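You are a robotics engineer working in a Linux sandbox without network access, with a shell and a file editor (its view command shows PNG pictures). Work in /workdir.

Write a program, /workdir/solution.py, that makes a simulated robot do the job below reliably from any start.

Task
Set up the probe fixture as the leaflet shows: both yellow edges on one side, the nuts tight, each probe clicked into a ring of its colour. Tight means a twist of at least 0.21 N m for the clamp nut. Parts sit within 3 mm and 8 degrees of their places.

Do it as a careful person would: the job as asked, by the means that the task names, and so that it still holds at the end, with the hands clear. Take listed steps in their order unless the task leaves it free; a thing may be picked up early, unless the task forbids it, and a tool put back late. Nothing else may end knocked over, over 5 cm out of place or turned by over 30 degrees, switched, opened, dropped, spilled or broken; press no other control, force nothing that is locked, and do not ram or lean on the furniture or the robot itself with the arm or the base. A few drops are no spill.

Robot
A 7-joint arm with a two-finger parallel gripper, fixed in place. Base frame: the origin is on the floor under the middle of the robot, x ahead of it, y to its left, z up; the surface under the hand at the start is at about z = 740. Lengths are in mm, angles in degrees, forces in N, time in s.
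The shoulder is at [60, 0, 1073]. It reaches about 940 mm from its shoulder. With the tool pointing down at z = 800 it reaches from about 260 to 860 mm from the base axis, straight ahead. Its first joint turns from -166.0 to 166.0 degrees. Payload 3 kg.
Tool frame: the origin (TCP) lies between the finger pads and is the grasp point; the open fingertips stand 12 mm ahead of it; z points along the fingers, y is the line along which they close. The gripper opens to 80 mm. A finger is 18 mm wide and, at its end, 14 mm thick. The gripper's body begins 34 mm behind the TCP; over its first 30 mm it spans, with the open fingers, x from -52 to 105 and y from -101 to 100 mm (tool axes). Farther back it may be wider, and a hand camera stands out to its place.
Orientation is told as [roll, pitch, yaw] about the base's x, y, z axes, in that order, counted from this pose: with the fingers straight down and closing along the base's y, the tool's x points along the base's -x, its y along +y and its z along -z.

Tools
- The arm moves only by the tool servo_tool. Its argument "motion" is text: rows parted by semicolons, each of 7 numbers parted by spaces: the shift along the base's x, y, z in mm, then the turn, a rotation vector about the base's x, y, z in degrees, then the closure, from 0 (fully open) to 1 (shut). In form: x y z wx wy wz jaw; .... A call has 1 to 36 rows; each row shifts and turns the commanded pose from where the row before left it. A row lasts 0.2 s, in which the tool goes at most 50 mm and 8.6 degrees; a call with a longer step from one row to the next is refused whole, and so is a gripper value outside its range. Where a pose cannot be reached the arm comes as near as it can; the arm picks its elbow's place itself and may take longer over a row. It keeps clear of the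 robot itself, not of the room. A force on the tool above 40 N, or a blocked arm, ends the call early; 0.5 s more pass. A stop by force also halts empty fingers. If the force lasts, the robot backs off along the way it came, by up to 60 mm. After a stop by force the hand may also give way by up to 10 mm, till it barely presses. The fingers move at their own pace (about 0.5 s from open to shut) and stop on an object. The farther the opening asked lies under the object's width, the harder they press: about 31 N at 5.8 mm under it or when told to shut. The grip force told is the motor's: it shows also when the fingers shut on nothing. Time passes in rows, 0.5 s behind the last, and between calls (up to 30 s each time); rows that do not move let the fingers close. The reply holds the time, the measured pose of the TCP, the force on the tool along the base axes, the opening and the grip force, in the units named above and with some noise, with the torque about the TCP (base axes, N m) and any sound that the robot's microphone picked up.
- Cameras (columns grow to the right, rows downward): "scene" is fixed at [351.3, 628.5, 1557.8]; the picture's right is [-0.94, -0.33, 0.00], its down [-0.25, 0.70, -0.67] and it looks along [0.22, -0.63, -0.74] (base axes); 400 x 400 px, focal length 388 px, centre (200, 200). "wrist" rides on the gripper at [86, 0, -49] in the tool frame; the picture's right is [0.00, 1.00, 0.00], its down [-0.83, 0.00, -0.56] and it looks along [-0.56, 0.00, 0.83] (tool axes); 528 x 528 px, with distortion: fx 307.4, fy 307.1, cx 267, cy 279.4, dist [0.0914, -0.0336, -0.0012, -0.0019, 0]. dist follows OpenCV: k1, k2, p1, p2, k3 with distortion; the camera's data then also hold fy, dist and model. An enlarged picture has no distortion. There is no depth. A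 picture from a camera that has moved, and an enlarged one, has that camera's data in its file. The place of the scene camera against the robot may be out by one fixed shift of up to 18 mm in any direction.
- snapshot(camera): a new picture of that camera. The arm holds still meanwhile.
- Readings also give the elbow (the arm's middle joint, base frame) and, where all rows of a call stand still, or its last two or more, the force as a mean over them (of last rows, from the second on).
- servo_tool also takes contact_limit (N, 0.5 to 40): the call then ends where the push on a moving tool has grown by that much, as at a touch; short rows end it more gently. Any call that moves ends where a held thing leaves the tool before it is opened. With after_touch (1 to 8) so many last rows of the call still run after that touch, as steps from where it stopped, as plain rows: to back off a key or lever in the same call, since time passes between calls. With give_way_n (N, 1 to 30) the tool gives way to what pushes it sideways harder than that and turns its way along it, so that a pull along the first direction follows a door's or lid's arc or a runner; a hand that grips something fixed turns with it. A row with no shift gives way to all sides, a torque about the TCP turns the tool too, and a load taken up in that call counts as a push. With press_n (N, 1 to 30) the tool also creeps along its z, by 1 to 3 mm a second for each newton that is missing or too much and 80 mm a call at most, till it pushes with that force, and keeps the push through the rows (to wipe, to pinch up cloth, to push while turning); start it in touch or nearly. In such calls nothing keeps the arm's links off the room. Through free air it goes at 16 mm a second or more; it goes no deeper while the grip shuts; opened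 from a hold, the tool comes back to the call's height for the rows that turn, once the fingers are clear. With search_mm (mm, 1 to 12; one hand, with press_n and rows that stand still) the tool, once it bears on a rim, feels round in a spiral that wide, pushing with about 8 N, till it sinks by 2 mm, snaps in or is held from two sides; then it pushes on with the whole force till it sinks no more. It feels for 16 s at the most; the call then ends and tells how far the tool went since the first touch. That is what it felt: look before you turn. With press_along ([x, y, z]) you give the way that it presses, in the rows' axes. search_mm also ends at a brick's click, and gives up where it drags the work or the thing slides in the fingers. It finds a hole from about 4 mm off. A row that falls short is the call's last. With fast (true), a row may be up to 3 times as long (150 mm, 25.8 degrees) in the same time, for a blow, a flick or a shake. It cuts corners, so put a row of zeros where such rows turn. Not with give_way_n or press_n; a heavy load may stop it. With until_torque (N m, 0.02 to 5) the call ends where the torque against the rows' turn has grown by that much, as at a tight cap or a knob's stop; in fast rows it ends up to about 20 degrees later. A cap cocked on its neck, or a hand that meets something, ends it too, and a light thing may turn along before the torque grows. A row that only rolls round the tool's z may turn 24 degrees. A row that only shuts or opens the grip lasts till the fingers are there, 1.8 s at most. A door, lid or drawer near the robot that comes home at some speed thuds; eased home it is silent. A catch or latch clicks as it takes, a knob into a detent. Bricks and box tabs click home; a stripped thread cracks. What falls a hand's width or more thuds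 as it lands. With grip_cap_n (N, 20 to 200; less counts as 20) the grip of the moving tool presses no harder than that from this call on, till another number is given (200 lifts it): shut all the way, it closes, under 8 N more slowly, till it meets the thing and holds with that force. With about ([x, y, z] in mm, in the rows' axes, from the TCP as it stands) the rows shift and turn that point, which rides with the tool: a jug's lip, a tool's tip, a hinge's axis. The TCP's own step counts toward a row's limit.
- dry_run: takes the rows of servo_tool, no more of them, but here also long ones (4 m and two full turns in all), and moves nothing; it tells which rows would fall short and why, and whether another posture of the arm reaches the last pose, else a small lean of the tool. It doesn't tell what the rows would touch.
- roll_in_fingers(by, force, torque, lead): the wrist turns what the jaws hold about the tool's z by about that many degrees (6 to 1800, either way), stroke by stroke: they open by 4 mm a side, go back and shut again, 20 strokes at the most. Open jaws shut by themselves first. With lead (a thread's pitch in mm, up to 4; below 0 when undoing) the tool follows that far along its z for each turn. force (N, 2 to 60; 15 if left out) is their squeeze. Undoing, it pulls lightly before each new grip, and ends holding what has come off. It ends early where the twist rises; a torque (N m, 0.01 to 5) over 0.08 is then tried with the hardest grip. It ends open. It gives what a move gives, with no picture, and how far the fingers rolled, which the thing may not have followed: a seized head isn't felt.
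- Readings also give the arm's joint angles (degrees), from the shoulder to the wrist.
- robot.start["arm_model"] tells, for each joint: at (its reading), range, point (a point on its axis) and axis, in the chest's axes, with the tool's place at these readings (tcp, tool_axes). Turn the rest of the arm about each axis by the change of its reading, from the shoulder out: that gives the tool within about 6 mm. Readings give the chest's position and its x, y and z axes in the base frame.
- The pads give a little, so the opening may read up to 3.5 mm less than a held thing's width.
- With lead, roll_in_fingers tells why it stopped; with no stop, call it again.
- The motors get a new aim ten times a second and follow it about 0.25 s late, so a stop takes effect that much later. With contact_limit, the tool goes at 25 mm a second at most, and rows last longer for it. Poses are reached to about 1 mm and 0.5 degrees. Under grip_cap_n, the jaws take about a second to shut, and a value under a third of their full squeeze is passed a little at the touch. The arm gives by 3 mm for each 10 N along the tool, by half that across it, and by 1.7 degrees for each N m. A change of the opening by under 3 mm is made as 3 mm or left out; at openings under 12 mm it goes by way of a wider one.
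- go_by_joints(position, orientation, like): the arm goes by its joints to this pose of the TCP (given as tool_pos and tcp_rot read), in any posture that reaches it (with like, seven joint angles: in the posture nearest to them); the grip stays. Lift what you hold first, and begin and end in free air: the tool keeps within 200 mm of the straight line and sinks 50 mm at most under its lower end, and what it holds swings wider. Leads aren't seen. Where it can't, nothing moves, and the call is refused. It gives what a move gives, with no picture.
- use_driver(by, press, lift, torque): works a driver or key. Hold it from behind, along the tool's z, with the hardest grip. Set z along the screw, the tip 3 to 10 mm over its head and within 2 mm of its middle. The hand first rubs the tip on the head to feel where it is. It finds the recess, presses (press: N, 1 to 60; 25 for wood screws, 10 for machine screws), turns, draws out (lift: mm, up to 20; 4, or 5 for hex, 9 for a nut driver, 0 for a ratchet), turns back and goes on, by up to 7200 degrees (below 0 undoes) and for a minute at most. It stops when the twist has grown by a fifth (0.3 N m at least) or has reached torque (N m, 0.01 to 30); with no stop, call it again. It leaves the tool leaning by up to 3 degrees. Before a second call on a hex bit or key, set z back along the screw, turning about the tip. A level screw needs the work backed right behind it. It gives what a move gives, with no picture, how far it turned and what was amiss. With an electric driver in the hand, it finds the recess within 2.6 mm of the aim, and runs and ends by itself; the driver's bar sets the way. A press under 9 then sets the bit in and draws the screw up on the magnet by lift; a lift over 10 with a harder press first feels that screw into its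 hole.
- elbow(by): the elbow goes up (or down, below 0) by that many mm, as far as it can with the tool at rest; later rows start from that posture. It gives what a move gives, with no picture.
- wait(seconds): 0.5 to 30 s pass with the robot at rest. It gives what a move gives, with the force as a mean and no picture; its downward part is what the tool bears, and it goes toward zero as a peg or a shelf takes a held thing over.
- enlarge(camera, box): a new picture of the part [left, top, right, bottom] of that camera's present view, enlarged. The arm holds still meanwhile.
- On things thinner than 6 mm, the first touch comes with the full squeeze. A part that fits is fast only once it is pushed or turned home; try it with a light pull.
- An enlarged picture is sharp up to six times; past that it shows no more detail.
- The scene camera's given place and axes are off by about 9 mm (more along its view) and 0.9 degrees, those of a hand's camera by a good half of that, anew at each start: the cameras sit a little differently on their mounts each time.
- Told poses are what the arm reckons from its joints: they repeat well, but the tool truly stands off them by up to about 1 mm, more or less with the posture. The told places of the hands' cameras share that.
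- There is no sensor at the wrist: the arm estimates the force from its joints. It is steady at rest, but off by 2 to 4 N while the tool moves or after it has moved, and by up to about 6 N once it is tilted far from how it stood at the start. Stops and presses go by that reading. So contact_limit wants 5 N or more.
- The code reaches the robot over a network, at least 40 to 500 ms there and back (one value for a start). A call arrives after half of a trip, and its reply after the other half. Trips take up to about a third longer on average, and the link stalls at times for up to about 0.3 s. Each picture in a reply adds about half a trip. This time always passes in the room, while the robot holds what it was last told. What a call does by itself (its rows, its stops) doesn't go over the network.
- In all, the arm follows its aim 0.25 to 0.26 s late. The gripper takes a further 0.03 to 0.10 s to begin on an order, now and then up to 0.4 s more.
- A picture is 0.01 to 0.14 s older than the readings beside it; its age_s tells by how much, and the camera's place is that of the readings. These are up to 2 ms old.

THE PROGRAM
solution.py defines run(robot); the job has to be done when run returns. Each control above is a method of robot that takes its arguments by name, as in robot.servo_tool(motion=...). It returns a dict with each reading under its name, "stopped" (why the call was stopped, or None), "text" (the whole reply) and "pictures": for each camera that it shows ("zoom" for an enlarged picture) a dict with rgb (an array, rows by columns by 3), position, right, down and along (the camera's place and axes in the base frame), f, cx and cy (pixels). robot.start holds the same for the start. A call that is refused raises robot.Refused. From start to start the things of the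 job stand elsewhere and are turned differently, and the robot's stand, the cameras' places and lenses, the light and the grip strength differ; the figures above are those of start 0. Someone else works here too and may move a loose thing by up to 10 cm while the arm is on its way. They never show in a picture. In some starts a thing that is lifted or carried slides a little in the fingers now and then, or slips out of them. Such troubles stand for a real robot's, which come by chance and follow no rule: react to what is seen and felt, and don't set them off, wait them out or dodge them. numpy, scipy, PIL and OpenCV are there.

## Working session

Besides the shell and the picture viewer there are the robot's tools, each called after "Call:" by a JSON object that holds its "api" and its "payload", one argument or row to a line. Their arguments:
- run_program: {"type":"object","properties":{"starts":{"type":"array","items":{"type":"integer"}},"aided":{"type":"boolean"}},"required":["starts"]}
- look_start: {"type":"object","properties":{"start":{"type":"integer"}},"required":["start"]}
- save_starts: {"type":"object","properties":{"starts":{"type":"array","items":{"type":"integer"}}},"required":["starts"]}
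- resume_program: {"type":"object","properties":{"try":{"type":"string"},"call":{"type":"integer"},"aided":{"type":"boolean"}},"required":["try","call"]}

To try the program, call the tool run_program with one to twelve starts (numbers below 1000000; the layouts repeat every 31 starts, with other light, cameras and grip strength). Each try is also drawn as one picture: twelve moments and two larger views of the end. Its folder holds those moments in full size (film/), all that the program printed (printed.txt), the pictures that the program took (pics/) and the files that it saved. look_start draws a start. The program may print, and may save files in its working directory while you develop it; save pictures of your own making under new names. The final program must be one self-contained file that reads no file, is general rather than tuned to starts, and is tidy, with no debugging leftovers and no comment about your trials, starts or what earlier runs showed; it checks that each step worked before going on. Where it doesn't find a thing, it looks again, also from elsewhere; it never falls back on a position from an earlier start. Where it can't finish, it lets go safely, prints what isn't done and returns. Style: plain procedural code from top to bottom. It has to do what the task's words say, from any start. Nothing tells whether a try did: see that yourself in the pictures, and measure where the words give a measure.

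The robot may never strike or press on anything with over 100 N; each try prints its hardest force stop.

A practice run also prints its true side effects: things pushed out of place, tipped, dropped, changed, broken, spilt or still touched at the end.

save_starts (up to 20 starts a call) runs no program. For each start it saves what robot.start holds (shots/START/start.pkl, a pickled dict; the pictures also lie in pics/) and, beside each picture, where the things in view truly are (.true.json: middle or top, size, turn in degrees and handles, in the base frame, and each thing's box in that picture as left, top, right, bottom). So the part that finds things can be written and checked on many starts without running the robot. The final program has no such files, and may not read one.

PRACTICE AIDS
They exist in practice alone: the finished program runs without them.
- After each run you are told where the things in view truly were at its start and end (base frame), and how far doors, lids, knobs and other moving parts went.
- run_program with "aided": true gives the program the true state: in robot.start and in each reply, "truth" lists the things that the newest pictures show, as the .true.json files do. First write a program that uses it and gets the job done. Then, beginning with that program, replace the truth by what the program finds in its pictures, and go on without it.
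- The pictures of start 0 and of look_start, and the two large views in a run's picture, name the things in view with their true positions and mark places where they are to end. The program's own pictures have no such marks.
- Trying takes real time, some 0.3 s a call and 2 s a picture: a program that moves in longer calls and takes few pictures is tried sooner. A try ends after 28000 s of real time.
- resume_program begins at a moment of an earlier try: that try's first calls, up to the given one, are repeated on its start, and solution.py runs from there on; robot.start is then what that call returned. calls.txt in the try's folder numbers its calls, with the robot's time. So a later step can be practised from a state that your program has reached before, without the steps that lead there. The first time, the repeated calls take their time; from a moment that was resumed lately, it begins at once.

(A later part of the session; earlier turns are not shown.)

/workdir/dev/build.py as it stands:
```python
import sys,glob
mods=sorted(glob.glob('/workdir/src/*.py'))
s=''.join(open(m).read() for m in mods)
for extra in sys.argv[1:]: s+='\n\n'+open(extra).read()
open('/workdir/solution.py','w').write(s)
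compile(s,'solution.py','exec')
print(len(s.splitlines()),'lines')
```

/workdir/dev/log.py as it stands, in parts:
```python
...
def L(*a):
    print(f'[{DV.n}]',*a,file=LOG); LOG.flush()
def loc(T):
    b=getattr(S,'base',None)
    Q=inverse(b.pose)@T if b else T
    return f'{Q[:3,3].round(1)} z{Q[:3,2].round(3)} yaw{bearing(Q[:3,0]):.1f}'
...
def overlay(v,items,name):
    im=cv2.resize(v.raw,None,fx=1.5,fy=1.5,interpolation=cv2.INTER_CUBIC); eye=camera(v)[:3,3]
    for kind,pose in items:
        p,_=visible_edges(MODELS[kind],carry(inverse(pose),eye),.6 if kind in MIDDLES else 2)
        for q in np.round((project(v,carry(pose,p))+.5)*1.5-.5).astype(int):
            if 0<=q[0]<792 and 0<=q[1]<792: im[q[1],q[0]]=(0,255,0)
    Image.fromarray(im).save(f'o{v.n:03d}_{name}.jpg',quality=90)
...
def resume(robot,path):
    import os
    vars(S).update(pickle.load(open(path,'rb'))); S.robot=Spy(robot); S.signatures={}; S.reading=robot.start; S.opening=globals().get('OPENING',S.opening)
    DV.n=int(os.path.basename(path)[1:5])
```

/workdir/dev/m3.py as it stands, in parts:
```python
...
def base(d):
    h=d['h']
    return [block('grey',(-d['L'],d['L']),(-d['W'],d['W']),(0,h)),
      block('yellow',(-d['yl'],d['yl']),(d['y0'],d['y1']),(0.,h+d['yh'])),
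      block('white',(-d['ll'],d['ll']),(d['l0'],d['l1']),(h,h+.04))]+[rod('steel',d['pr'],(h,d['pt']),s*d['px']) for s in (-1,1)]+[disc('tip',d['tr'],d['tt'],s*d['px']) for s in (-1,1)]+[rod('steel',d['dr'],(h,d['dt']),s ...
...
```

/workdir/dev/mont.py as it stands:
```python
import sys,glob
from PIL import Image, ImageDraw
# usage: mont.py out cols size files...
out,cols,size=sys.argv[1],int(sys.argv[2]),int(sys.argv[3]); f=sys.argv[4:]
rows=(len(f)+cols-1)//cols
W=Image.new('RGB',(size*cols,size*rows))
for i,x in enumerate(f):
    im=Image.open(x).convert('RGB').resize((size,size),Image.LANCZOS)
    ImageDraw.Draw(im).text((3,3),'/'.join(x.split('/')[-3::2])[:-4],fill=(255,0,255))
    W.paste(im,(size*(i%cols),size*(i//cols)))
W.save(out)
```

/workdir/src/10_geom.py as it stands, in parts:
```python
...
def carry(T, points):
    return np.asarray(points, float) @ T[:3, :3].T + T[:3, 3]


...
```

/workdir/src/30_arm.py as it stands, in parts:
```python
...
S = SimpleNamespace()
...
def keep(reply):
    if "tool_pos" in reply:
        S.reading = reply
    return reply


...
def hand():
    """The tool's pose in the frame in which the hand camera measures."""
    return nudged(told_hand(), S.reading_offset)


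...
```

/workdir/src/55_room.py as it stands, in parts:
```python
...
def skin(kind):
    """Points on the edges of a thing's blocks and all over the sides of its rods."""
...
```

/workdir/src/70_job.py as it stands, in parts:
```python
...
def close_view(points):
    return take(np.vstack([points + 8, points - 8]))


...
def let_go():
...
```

```bash
cd /workdir && cut -c1-320 runs/019*/log.txt; ls runs/019*
```

```text
[234]    wait {'seconds': 0.5} z 851.5 F [0.2, -0.9, 0.8] w 39.8 mean force: [0.21, -0.9, 0.84]
[239]  fit seated nut 0.99 d [-0.23  0.26 -1.17] w [-0.2 -0.1 -0. ]
[239]  seated True [-86.2  -0.2  92.8] z[-0. -0.  1.] yaw-0.0 cpu 0 real 4
[245] examine nut None True 0.91 [168.9 179.3   0.2] z[-0.  0.  1.] yaw91.9
[245] pick nut cost 2.57 w 28 spare 1.0 hand [168.9 179.3  21. ] z[ 0. -0. -1.] yaw-90.2 ->  [ 86.   -0.  114.8] z[-0.  0. -1.] yaw-60.2
[248]  fit pick nut 0.93 d [-0.59 -0.14  0.  ] w [ 0.  0. -0.]
[248]  settle [ 0.33 -0.1  -0.26] [ 0.07  0.06 -0.21]
[249]    servo_tool {'contact_limit': 8} z 761.1 F [0.6, -1.3, 0.8] w 32.0 
[251]  picked w 27.2 F [-0.5, -1.5, -1.0] 26.6
[254]  fit measure_grip nut 0.96 d [-0.24 -0.03  0.56] w [ 0.  -0.4  0. ]
[254]  guide base [-0.19  0.11 -0.02] 0.64
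[258]  settle [-0.33 -0.    0.21] [ 0.   -0.21 -0.  ]
[259]    servo_tool {'contact_limit': 8} z 865.1 F [-0.2, -0.4, 0.0] w 27.2 
[260]    servo_tool {'contact_limit': 8} z 862.5 F [-0.6, -0.8, 2.4] w 27.2 stopped in row 2: the force on the tool changed by as much as was asked; the commanded pose now lies on the row's line, as far along as the tool got
[260]  inserted, left 0.19
[261]    roll_in_fingers {'by': 900, 'force': 15, 'torque': 0.35, 'lead': 1.25} z 859.3 F [-1.6, -0.6, 0.5] w 42.2 mean force: [-1.65, -0.44, 0.55] | fingers rolled: 900.0 | strokes: 6
[263]    roll_in_fingers {'by': 900, 'force': 15, 'torque': 0.35, 'lead': 1.25} z 856.5 F [-1.8, -0.9, 0.3] w 42.5 mean force: [-1.75, -0.88, 0.24] | fingers rolled: 900.0 | strokes: 6
[265]    roll_in_fingers {'by': 900, 'force': 15, 'torque': 0.35, 'lead': 1.25} z 855.0 F [0.9, -0.2, -0.6] w 40.1 mean force: [0.81, -0.3, -0.66] | fingers rolled: 421.0 | strokes: 5 | stopped: the twist at the wrist rose to the torque asked for
[271]  fit seated nut 0.93 d [-0.57  0.28 -0.92] w [-0.3 -0.3  0. ]
[271]  seated True [85.8 -0.5 93.1] z[-0.01 -0.01  1.  ] yaw119.8 cpu 2 real 172
[271] == done screw_on [[   0.      1.      0.    622.16]
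 [  -1.      0.      0.   -161.28]
 [   0.      0.      1.    834.44]
 [   0.      0.      0.      1.  ]]
[277] examine probe grey True 0.87 [336.5  -1.4  13.9] z[ 0.6  -0.8   0.01] yaw131.3
[277] pick probe cost 6.14 w 4 spare 5.3 hand [340.9  -7.3  22. ] z[-0.07  0.1  -0.99] yaw-53.0 ->  [  29.3 -116.3   13.9] z[-0.07  0.11 -0.99] yaw-60.2
[280]  fit pick probe 0.87 d [-0.99 -0.07 -0.03] w [-0.  0. -0.]
[283]  settle [-0.3  -0.15 -0.74] [-0.11 -0.14 -0.29]
[284]    servo_tool {'contact_limit': 8} z 763.3 F [0.9, 0.2, 0.4] w 12.2 
[286]  picked w 2.7 F [1.2, -1.4, -0.3] 25.8
[289]  fit measure_grip probe 0.84 d [-0.3  -0.03  0.54] w [0.  1.4 0. ]
[290]    servo_tool {'contact_limit': 8} z 755.2 F [0.8, -1.4, 2.2] w 3.1 
[298] examine probe grey True 0.84 [  22.8 -111.4    6.7] z[ 0.49 -0.87 -0.01] yaw-125.5
[298] pick probe cost 3.53 w 12 spare 9 hand [  41.7 -144.8   15.8] z[-0.35  0.62 -0.7 ] yaw119.5 ->  [-30.7  27.3 114. ] z[-0.19 -0.68 -0.71] yaw74.9
[301]  fit pick probe 0.86 d [-0.49 -0.33  0.01] w [-0.   0.   0.2]
[304]  settle [0.02 0.28 0.21] [-0.09 -0.04 -0.42]
[305]    servo_tool {'contact_limit': 8} z 755.9 F [0.1, -1.3, 1.0] w 24.1 
[307]  picked w 10.5 F [2.1, -2.9, -0.6] 25.8
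[311]  fit measure_grip probe 0.9 d [ 0.73 -0.02  0.19] w [ 0.  -0.4 -0. ]
[311]  guide plate [ 0.18 -0.   -0.17] 0.49
[312]  settle [-0.14 -0.36  0.41] [ 0.06 -0.33  0.13]
[312] lined [-30.5  26.6 136.1] z[-0.18 -0.67 -0.72] yaw75.1 [1.0, -0.7, 1.4] [-0.13, -0.16, -0.2] 10.5 26.3
[312] at [-30.8  26.8 113.7] z[-0.18 -0.68 -0.71] yaw74.9 goal [-33.2  18.1  75.7] z[ 0. -0.  1.] yaw-105.2
[313]    servo_tool {'contact_limit': 6} z 863.3 F [-0.6, 0.5, -0.4] w 10.5 stopped in row 16: the force on the tool changed by as much as was asked; the commanded pose now lies on the row's line, as far along as the tool got
[313] left 9.10795519485282
[313] lowered [-30.9  26.1 122.8] z[-0.18 -0.67 -0.72] yaw75.0 [-0.6, 0.5, -0.4] [-0.31, -0.51, -0.18] 10.5 26.1
calls.txt
film
film.png
log.txt
o239_seated.jpg
o242_examine.jpg
o245_examine.jpg
o248_pick.jpg
o254_insert.jpg
o254_measure_grip.jpg
o271_seated.jpg
o274_examine.jpg
o277_examine.jpg
o280_pick.jpg
o289_measure_grip.jpg
o295_examine.jpg
o298_examine.jpg
o301_pick.jpg
o311_insert.jpg
o311_measure_grip.jpg
o314_probe.jpg
pics
printed.txt
s0271.pkl
s0312.pkl
s0313.pkl
solution.py
views.pkl
```

```bash
cd /workdir && r=runs/019_start6; python dev/mont.py m.png 3 520 $r/o271_seated.jpg $r/o277_examine.jpg $r/o280_pick.jpg $r/o289_measure_grip.jpg $r/o298_examine.jpg $r/o301_pick.jpg $r/o311_insert.jpg $r/o314_probe.jpg $r/film/11*
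```

```text
(no output)
```

View /workdir/m.png

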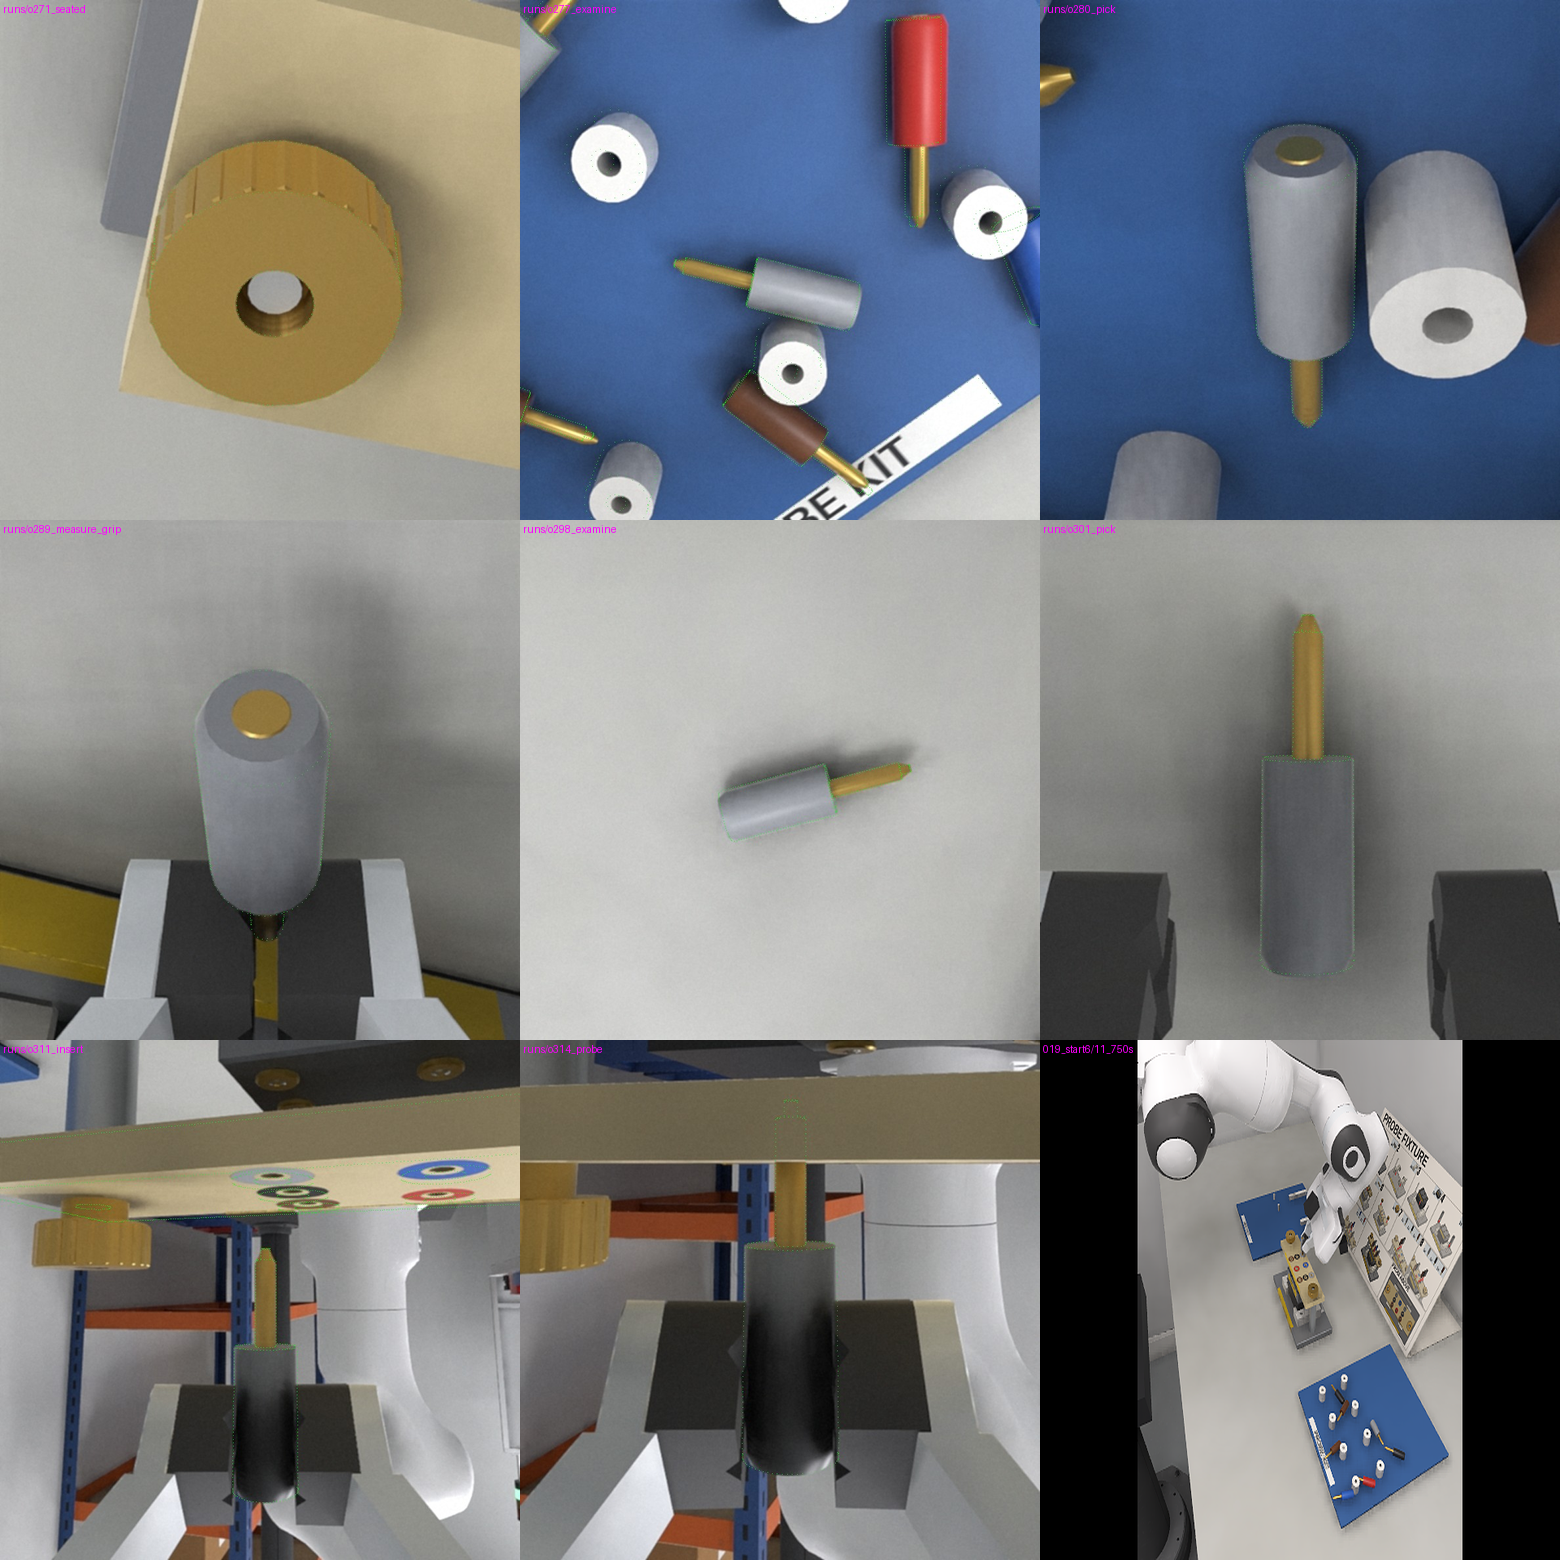

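```bash
cd /workdir && cat > dev/main2.py <<'EOF'
def run(robot):
  try:
    resume(robot,'/workdir/runs/019_start6/s0313.pkl'); B=S.base.pose
    def rep(t): L(t,loc(hand()@S.grip),S.reading['contact_force'],S.reading['ft_torque'],S.reading['gripper_width'],S.reading['finger_force'])
    keep(S.robot.wait(seconds=0.5)); rep('start')
    for i in range(16):
        r=keep(S.robot.servo_tool(motion='0 0 -1 0 0 0 1')); rep('push')
        if r['contact_force'][2]>25: break
    overlay(close_view(carry(hand()@S.grip,skin('probe'))),[('probe',hand()@S.grip)],'probe')
    L(r['text'])
    let_go()
  except Exception: L(traceback.format_exc())
EOF
python dev/build.py dev/log.py dev/main2.py
```

```text
1587 lines
```

Call:
{"api": "resume_program", "payload": {
  "try": "019_start6",
  "call": 314
}}

```text
start 6: the program ran to its end; ended at 767 s after 20 calls; force stops 0; side effects: none; picture: runs/020_start6/film.png
truly, at the start (base frame, mm): nest jaw middle [568.0, 290.0, 758.0], turned -60.0 degrees; spacer tube middle [665.0, 320.0, 783.0], turned 90.0 degrees; nest jaw middle [511.0, 200.0, 756.0], turned 176.0 degrees; spacer tube middle [672.0, 234.0, 783.0], turned 126.0 degrees; master unit middle [670.0, 130.0, 777.0], turned -104.0 degrees; probe plate middle [755.0, 235.0, 765.0], turned -90.0 degrees; clamp nut middle [800.0, -243.0, 748.0], turned 92.0 degrees; clamp nut middle [689.0, -325.0, 756.0], turned 64.0 degrees; brown probe middle [565.0, -406.0, 754.0], turned 102.0 degrees; black probe middle [621.0, -316.0, 754.0], turned 17.0 degrees; grey probe middle [602.0, -425.0, 754.0], turned 127.0 degrees; brown probe middle [617.0, -353.0, 754.0], turned 119.0 degrees; black probe middle [695.0, -461.0, 754.0], turned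 48.0 degrees; grey probe middle [676.0, -419.0, 754.0], turned 5.0 degrees; red probe middle [609.0, -475.0, 754.0], turned 55.0 degrees; blue probe middle [555.0, -477.0, 754.0], turned 78.0 degrees
truly, at the end (base frame, mm): nest jaw middle [619.0, -27.0, 764.0], turned 90.0 degrees; spacer tube middle [619.0, -161.0, 789.0], turned 142.0 degrees; nest jaw middle [619.0, -122.0, 764.0], turned -90.0 degrees; spacer tube middle [620.0, 11.0, 789.0], turned -158.0 degrees; master unit middle [619.0, -75.0, 783.0], turned -90.0 degrees; probe plate middle [620.0, -74.0, 829.0], turned -90.0 degrees; clamp nut middle [620.0, -161.0, 842.0], turned 100.0 degrees; clamp nut middle [619.0, 11.0, 842.0], turned 164.0 degrees; brown probe middle [565.0, -406.0, 754.0], turned 102.0 degrees; black probe middle [621.0, -316.0, 754.0], turned 17.0 degrees; grey probe middle [638.0, -41.0, 837.0], turned 25.0 degrees; brown probe middle [617.0, -353.0, 754.0], turned 119.0 degrees; black probe middle [695.0, -461.0, 754.0], turned 48.0 degrees; grey probe middle [676.0, -419.0, 754.0], turned 5.0 degrees; red probe middle [609.0, -475.0, 754.0], turned 55.0 degrees; blue probe middle [555.0, -477.0, 754.0], turned 78.0 degrees
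```

```bash
cd /workdir && cut -c1-220 runs/020*/log.txt | head -30
```

```text
[314]    wait {'seconds': 0.5} z 863.7 F [-1.0, 0.5, -0.3] w 10.5 mean force: [-0.91, 0.48, -0.37]
[314] start [-33.2  17.8  85. ] z[ 0.   -0.01  1.  ] yaw-105.1 [-1.0, 0.5, -0.3] [-0.3, -0.49, -0.18] 10.5 25.9
[315] push [-33.2  17.8  85. ] z[ 0.   -0.01  1.  ] yaw-105.1 [-0.9, 0.4, 1.2] [-0.29, -0.49, -0.18] 10.5 26.1
[316] push [-33.3  17.8  84.6] z[ 0. -0.  1.] yaw-105.1 [-1.2, 0.4, 3.7] [-0.29, -0.46, -0.18] 10.5 25.9
[317] push [-33.4  17.8  83.7] z[ 0. -0.  1.] yaw-105.1 [-1.0, 0.4, 3.8] [-0.25, -0.47, -0.16] 10.5 25.8
[318] push [-33.3  17.9  82.7] z[ 0. -0.  1.] yaw-105.1 [-1.3, 0.2, 4.0] [-0.24, -0.44, -0.19] 10.5 25.9
[319] push [-33.3  17.9  81.5] z[ 0. -0.  1.] yaw-105.1 [-0.8, 0.2, 3.7] [-0.21, -0.35, -0.19] 10.5 26.0
[320] push [-33.3  17.9  80.7] z[ 0. -0.  1.] yaw-105.1 [-0.9, -0.1, 3.9] [-0.22, -0.42, -0.23] 10.5 25.8
[321] push [-33.1  17.9  79.7] z[ 0. -0.  1.] yaw-105.1 [-1.6, -0.1, 6.5] [-0.16, -0.42, -0.22] 10.5 26.0
[322] push [-33.1  17.9  79.4] z[ 0. -0.  1.] yaw-105.1 [-1.8, -0.1, 7.3] [-0.16, -0.41, -0.22] 10.5 25.9
[323] push [-33.   18.   79.2] z[ 0. -0.  1.] yaw-105.0 [-2.2, -0.4, 9.2] [-0.17, -0.4, -0.23] 10.5 26.1
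[324] push [-33.  18.  79.] z[ 0. -0.  1.] yaw-105.0 [-2.5, -0.4, 9.9] [-0.15, -0.37, -0.23] 10.5 25.9
[325] push [-33.2  18.2  78.2] z[ 0. -0.  1.] yaw-105.0 [-2.8, -0.5, 11.5] [-0.11, -0.29, -0.21] 10.5 26.1
[326] push [-33.2  18.2  78. ] z[ 0. -0.  1.] yaw-105.0 [-2.9, -0.5, 12.2] [-0.12, -0.29, -0.2] 10.5 26.1
[327] push [-33.1  18.1  77.6] z[ 0. -0.  1.] yaw-105.1 [-2.8, -0.3, 14.1] [-0.23, -0.25, -0.12] 10.5 26.4
[328]    servo_tool {} z 852.5 F [-2.1, -0.2, 9.2] w 10.9 heard: snap
[328] push [-33.   18.5  73.9] z[ 0. -0.  1.] yaw-105.1 [-2.1, -0.2, 9.2] [-0.18, -0.33, -0.22] 10.9 26.0
[329] push [-32.9  18.6  73.8] z[ 0.   -0.01  1.  ] yaw-105.1 [-0.9, -0.8, 10.4] [-0.19, -0.36, -0.22] 10.9 26.0
[330] push [-32.9  18.6  73.8] z[ 0.   -0.01  1.  ] yaw-105.1 [-1.4, -0.8, 13.0] [-0.2, -0.32, -0.23] 10.9 27.1
[331] t: 764.1
tool_pos: [648.2, -44.0, 852.5]
tcp_rot: [-0.1, -44.4, 165.1]
contact_force: [-1.4, -0.8, 13.0]
ft_torque: [-0.2, -0.32, -0.23]
gripper_width: 10.9
finger_force: 27.1
joint angles: [-26.1, 57.2, 30.1, 69.6, -13.6, 102.4, -160.9]
elbow: [351.1, -97.0, 1184.0]
joints allow a turn about the tool's z of: [310.0, -60.0]
chest position: [-0.3, -0.1, 1072.9]
```

```bash
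cd /workdir; ls; wc -l src/*.py dev/*.py; cat src/00_head.py src/10_geom.py src/20_parts.py
```

```text
dev
l0.png
l1.png
l2.png
m.png
m1.png
m2.png
mj-69.png
mj111.png
mn-65.png
mn115.png
mp.png
mq-133.png
mq47.png
mu.png
pics
runs
shots
solution.py
src
start0
    11 src/00_head.py
   166 src/10_geom.py
    55 src/20_parts.py
   142 src/30_arm.py
   188 src/40_camera.py
   170 src/50_detect.py
   135 src/55_room.py
   238 src/60_look.py
   156 src/65_plan.py
   225 src/70_job.py
     7 dev/build.py
    46 dev/data1.py
    36 dev/lib.py
    85 dev/log.py
    14 dev/m1.py
    50 dev/m2.py
    41 dev/m3.py
    31 dev/m4.py
    11 dev/main1.py
    12 dev/main2.py
    41 dev/meas.py
    46 dev/mini.py
    11 dev/mont.py
    20 dev/r1.py
    20 dev/r2.py
    21 dev/r3.py
    24 dev/r4.py
    53 dev/refine.py
     7 dev/sim.py
    16 dev/t1.py
    21 dev/t2.py
    52 dev/t3.py
    39 dev/t4.py
    18 dev/t5.py
    40 dev/t6.py
    17 dev/t7.py
    11 dev/t8.py
    10 dev/t9.py
  2286 total
"""Sets up the probe fixture as its leaflet shows."""

from collections import Counter, namedtuple
from functools import lru_cache
from itertools import product
from types import SimpleNamespace

import cv2
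import numpy as np
from scipy.spatial.transform import Rotation

# ---------------------------------------------------------------- geometry

X, Y, Z = np.eye(3)
DOWN = np.diag([-1.0, 1.0, -1.0])


def unit(v):
    v = np.asarray(v, float)
    return v / (np.linalg.norm(v, axis=-1, keepdims=True) + 1e-12)


def turn(vector):
    """Rotation matrix of a rotation vector in degrees."""
    return cv2.Rodrigues(np.radians(np.asarray(vector, float)))[0]


def turn_between(a, b):
    """Rotation vector, in degrees, that takes the axes a to the axes b."""
    return Rotation.from_matrix(b[:3, :3] @ a[:3, :3].T).as_rotvec(degrees=True)


def angle(a, b):
    return float(np.degrees(np.arccos(np.clip(unit(a) @ unit(b), -1, 1))))


def bearing(v):
    return float(np.degrees(np.arctan2(v[1], v[0])))


def frame(place=(0, 0, 0), axes=np.eye(3)):
    T = np.eye(4)
    T[:3, :3], T[:3, 3] = axes, place
    return T


def flat_frame(x, y, z, yaw):
    return frame((x, y, z), turn(Z * yaw))


def axis_frame(place, axis):
    """A frame whose z is the given axis and whose y is level."""
    axis = unit(axis)
    side = unit(np.cross(Z, axis)) if abs(axis[2]) < 0.9999 else unit(np.cross(axis, X))
    return frame(place, np.column_stack([np.cross(side, axis), side, axis]))


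def inverse(T):
    return frame(-T[:3, :3].T @ T[:3, 3], T[:3, :3].T)


def carry(T, points):
    return np.asarray(points, float) @ T[:3, :3].T + T[:3, 3]


def shifted(T, by):
    return frame(T[:3, 3] + by, T[:3, :3])


def nudged(T, step):
    """T shifted by step[:3] and turned about its own origin by step[3:]."""
    return frame(T[:3, 3] + step[:3], turn(step[3:]) @ T[:3, :3])


# ---------------------------------------------------------------- solids

Solid = namedtuple("Solid", "round colour middle half")


def block(colour, xs, ys, zs):
    span = np.sort(np.array([xs, ys, zs], float))
    return Solid(False, colour, span.mean(1), (span[:, 1] - span[:, 0]) / 2)


def rod(colour, radius, zs, x=0.0, y=0.0):
    return Solid(True, colour, np.array([x, y, np.mean(zs)]),
                 np.array([radius, radius, abs(zs[1] - zs[0]) / 2]))


def disc(colour, radius, z, x=0.0, y=0.0):
    """A round mark, or the mouth of a hole, on a face at height z."""
    return rod(colour, radius, (z - 0.02, z + 0.02), x, y)


def distance_to(solid, points):
    """Signed distance of points from a solid."""
    q = points - solid.middle
    if solid.round:
        q = np.stack([np.hypot(q[..., 0], q[..., 1]), q[..., 2]], -1)
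    q = np.abs(q) - solid.half[-q.shape[-1]:]
    return np.linalg.norm(np.maximum(q, 0), axis=-1) + np.minimum(q.max(-1), 0)


def entry(solid, eye, points, grow=0.0):
    """Where the rays from eye (0) through points (1) enter a solid; inf if they miss it."""
    o, d, half = eye - solid.middle, points - eye, solid.half + grow
    d = np.where(np.abs(d) < 1e-9, 1e-9, d)
    a, b = (-half - o) / d, (half - o) / d
    near, far = np.minimum(a, b), np.maximum(a, b)
    if solid.round:
        dd = d[:, 0] ** 2 + d[:, 1] ** 2
        mid = -(d[:, :2] @ o[:2]) / dd
        reach = mid ** 2 - (o[:2] @ o[:2] - half[0] ** 2) / dd
        root = np.where(reach > 0, np.sqrt(np.abs(reach)), -1.0)
        near[:, 0], far[:, 0] = mid - root, mid + root
    near, far = near.max(1), far.min(1)
    return np.where((near < far) & (far > 0), near, np.inf)


def hidden(solids, eye, points, grow):
    covered = np.zeros(len(points), bool)
    for solid in solids:
        if solid.half.min() > 0.3:
            covered |= entry(solid, eye, points, grow) < 1
    return covered


def spread(half, step):
    count = max(1, int(round(2 * half / step)))
    return ((np.arange(count) + 0.5) / count * 2 - 1) * half


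def solid_edges(solid, eye, step):
    """Points on a solid's edges and on its outline as seen from eye, and their directions."""
    points, ways = [], []
    half = solid.half
    ends = [(-h, h) if h > 0.3 else (0.0,) for h in half]
    if solid.round:
        a = spread(np.pi, min(step / half[0], 0.5))
        radial = np.column_stack([np.cos(a), np.sin(a), 0 * a])
        for z in ends[2]:
            points.append(radial * half[0] + Z * z)
            ways.append(np.cross(Z, radial))
        to_eye = eye - solid.middle
        away = np.hypot(to_eye[0], to_eye[1])
        if half[2] > 0.3 and away > 1.5 * half[0]:
            for side in (-1, 1):
                a = np.arctan2(to_eye[1], to_eye[0]) + side * np.arccos(half[0] / away)
                along = spread(half[2], step)[:, None] * Z
                points.append(along + half[0] * np.array([np.cos(a), np.sin(a), 0]))
                ways.append(np.tile(Z, (len(along), 1)))
    else:
        axes = np.eye(3)
        for i in np.flatnonzero(half > 0.3):
            j, k = (i + 1) % 3, (i + 2) % 3
            along = spread(half[i], step)[:, None] * axes[i]
            for a, b in product(ends[j], ends[k]):
                points.append(along + a * axes[j] + b * axes[k])
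                ways.append(np.tile(axes[i], (len(along), 1)))
    return np.vstack(points) + solid.middle, np.vstack(ways)


def visible_edges(solids, eye, step):
    """The edges of a model that an eye sees, in the model's own frame."""
    points, ways = [], []
    for solid in solids:
        if solid.colour:
            p, w = solid_edges(solid, eye, step)
            keep = np.ones(len(p), bool)
            for other in solids:
                if other is not solid and other.colour == solid.colour:
                    keep &= distance_to(other, p) > 0.1
            points.append(p[keep])
            ways.append(w[keep])
    points, ways = np.vstack(points), np.vstack(ways)
    seen = ~hidden(solids, eye, points, -0.15) & (np.abs(np.sum(unit(points - eye) * ways, 1)) < 0.95)
    return points[seen], ways[seen]

# ---------------------------------------------------------------- the things of the job
# Each has its origin in the middle of its foot and its z upward, as it stands in the fixture.
# The base's x runs from left to right and its yellow edge is at -y.

SIDES = (-1, 1)
POST_X, POST_TOP, DOWEL_X, DOWEL_TOP, DECK = 86.0, 110.0, 54.5, 26.0, 14.0
PLATE_FOOT, PLATE_TOP, PIN_LENGTH, BOARD_TOP = 84.0, 94.0, 19.0, 8.0
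RINGS = [("grey", -33, 18), ("black", -33, 0), ("brown", -33, -18),
         ("grey", 33, 18), ("black", 33, 0), ("brown", 33, -18),
         ("blue", 0, 14), ("red", 0, -14)]
SOCKETS = list(product((-84, -28, 28, 84), (-86, -24)))
BOARD = [block("board", (-119.5, 119.5), (-139.5, 139.5), (0, BOARD_TOP)),
         block("label", (-60, 60), (-135, -124), (7.98, 8.02))]

MODELS = {
    "base": [block("steel", (-104.4, 104.4), (-54, 54), (0, DECK)),
             block("yellow", (-60, 60), (-55.25, -47.9), (2.4, DECK + 0.5)),
             block("label", (-55.1, 55.1), (42.1, 52.4), (DECK + 0.1, DECK + 0.14))]
    + [rod("post", 3.9, (DECK, POST_TOP - 2), s * POST_X) for s in SIDES]
    + [rod("dowel", 2.4, (DECK, DOWEL_TOP - 0.5), s * DOWEL_X, t * 22) for s in SIDES for t in SIDES],
    "board": BOARD,
    "nest board": BOARD
    + [block("white", (x - 5, x + 5), (60, 136), (8, 20)) for x in (-60, 60)]
    + [rod("white", 3.5, (8, 22), x, 5) for x in (-87, -31)],
    "probe board": BOARD
    + [rod("white", 8, (8, 28), x, y) for x, y in SOCKETS]
    + [disc("hole", 2.4, 28, x, y) for x, y in SOCKETS],
    "leaflet": [block("paper", (-210, 210), (0, 300), (-0.04, 0)),
                block("steel", (60.5, 191), (11, 79.5), (0, 0.04)),
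                block("tan", (63, 188.5), (27.5, 63), (0.1, 0.14)),
                block(None, (-212, 212), (-3, 302), (-200, -0.2))],
    "jaw": [block("white", (-10, 10), (-37, 37), (0, 20))]
    + [block("white", (10, 23.7), (s * 28.7, s * 36.9), (0.7, 19.2)) for s in SIDES]
    + [disc("hole", 3.5, z, 0, s * 22) for s in SIDES for z in (0, 20)],
    "unit": [block("black", (-43.3, 43.3), (-27.1, 27.1), (0, 36.8)),
             block("grey", (-43.1, 43.1), (-27.5, 27.5), (36.8, 57.4)),
             block("yellow", (-32, 32), (-27.7, -27.6), (40, 55))]
    + [disc("brass", 4.6, 59, x, y) for _, x, y in RINGS],
    "tube": [rod("grey", 9, (0, 70)), disc("hole", 4.5, 0), disc("hole", 4.5, 70)],
    "plate": [block("tan", (-100, 100), (-28, 28), (0, 10))]
    + [disc("hole", 4.45, 10, s * POST_X) for s in SIDES]
    + [disc(colour, 8.35, 10, x, y) for colour, x, y in RINGS]
    + [disc("core", 3.85, 10.01, x, y) for _, x, y in RINGS],
    "nut": [rod("brass", 14, (6, 17)), rod("brass", 8.4, (0, 6)),
            disc("hole", 4.3, 0), disc("hole", 4.3, 17)],
    "probe": [rod("body", 6, (PIN_LENGTH, 44.3)), rod("brass", 2, (2.5, PIN_LENGTH)),
              rod("brass", 0.9, (0.2, 2.5))],
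    "pads": [block("pad", xs, np.multiply(s, ys), zs) for s in SIDES for xs, ys, zs in (
        ((9, 9), (49.4, 49.4), (-4, 10)), ((9, 9), (42, 47.5), (12, 12)), ((-9, -9), (41, 46), (-5.5, -5.5)),
        ((-7, 7), (48, 48), (-5.5, -5.5)), ((-9, -9), (40, 40), (-5, 0)))],
}
MIDDLES = {"jaw": (3, 0, 10), "unit": (0, 0, 29), "tube": (0, 0, 35), "plate": (0, 0, 5),
           "nut": (0, 0, 10), "probe": (0, 0, 29)}
ROUND = ("tube", "nut", "probe")
```

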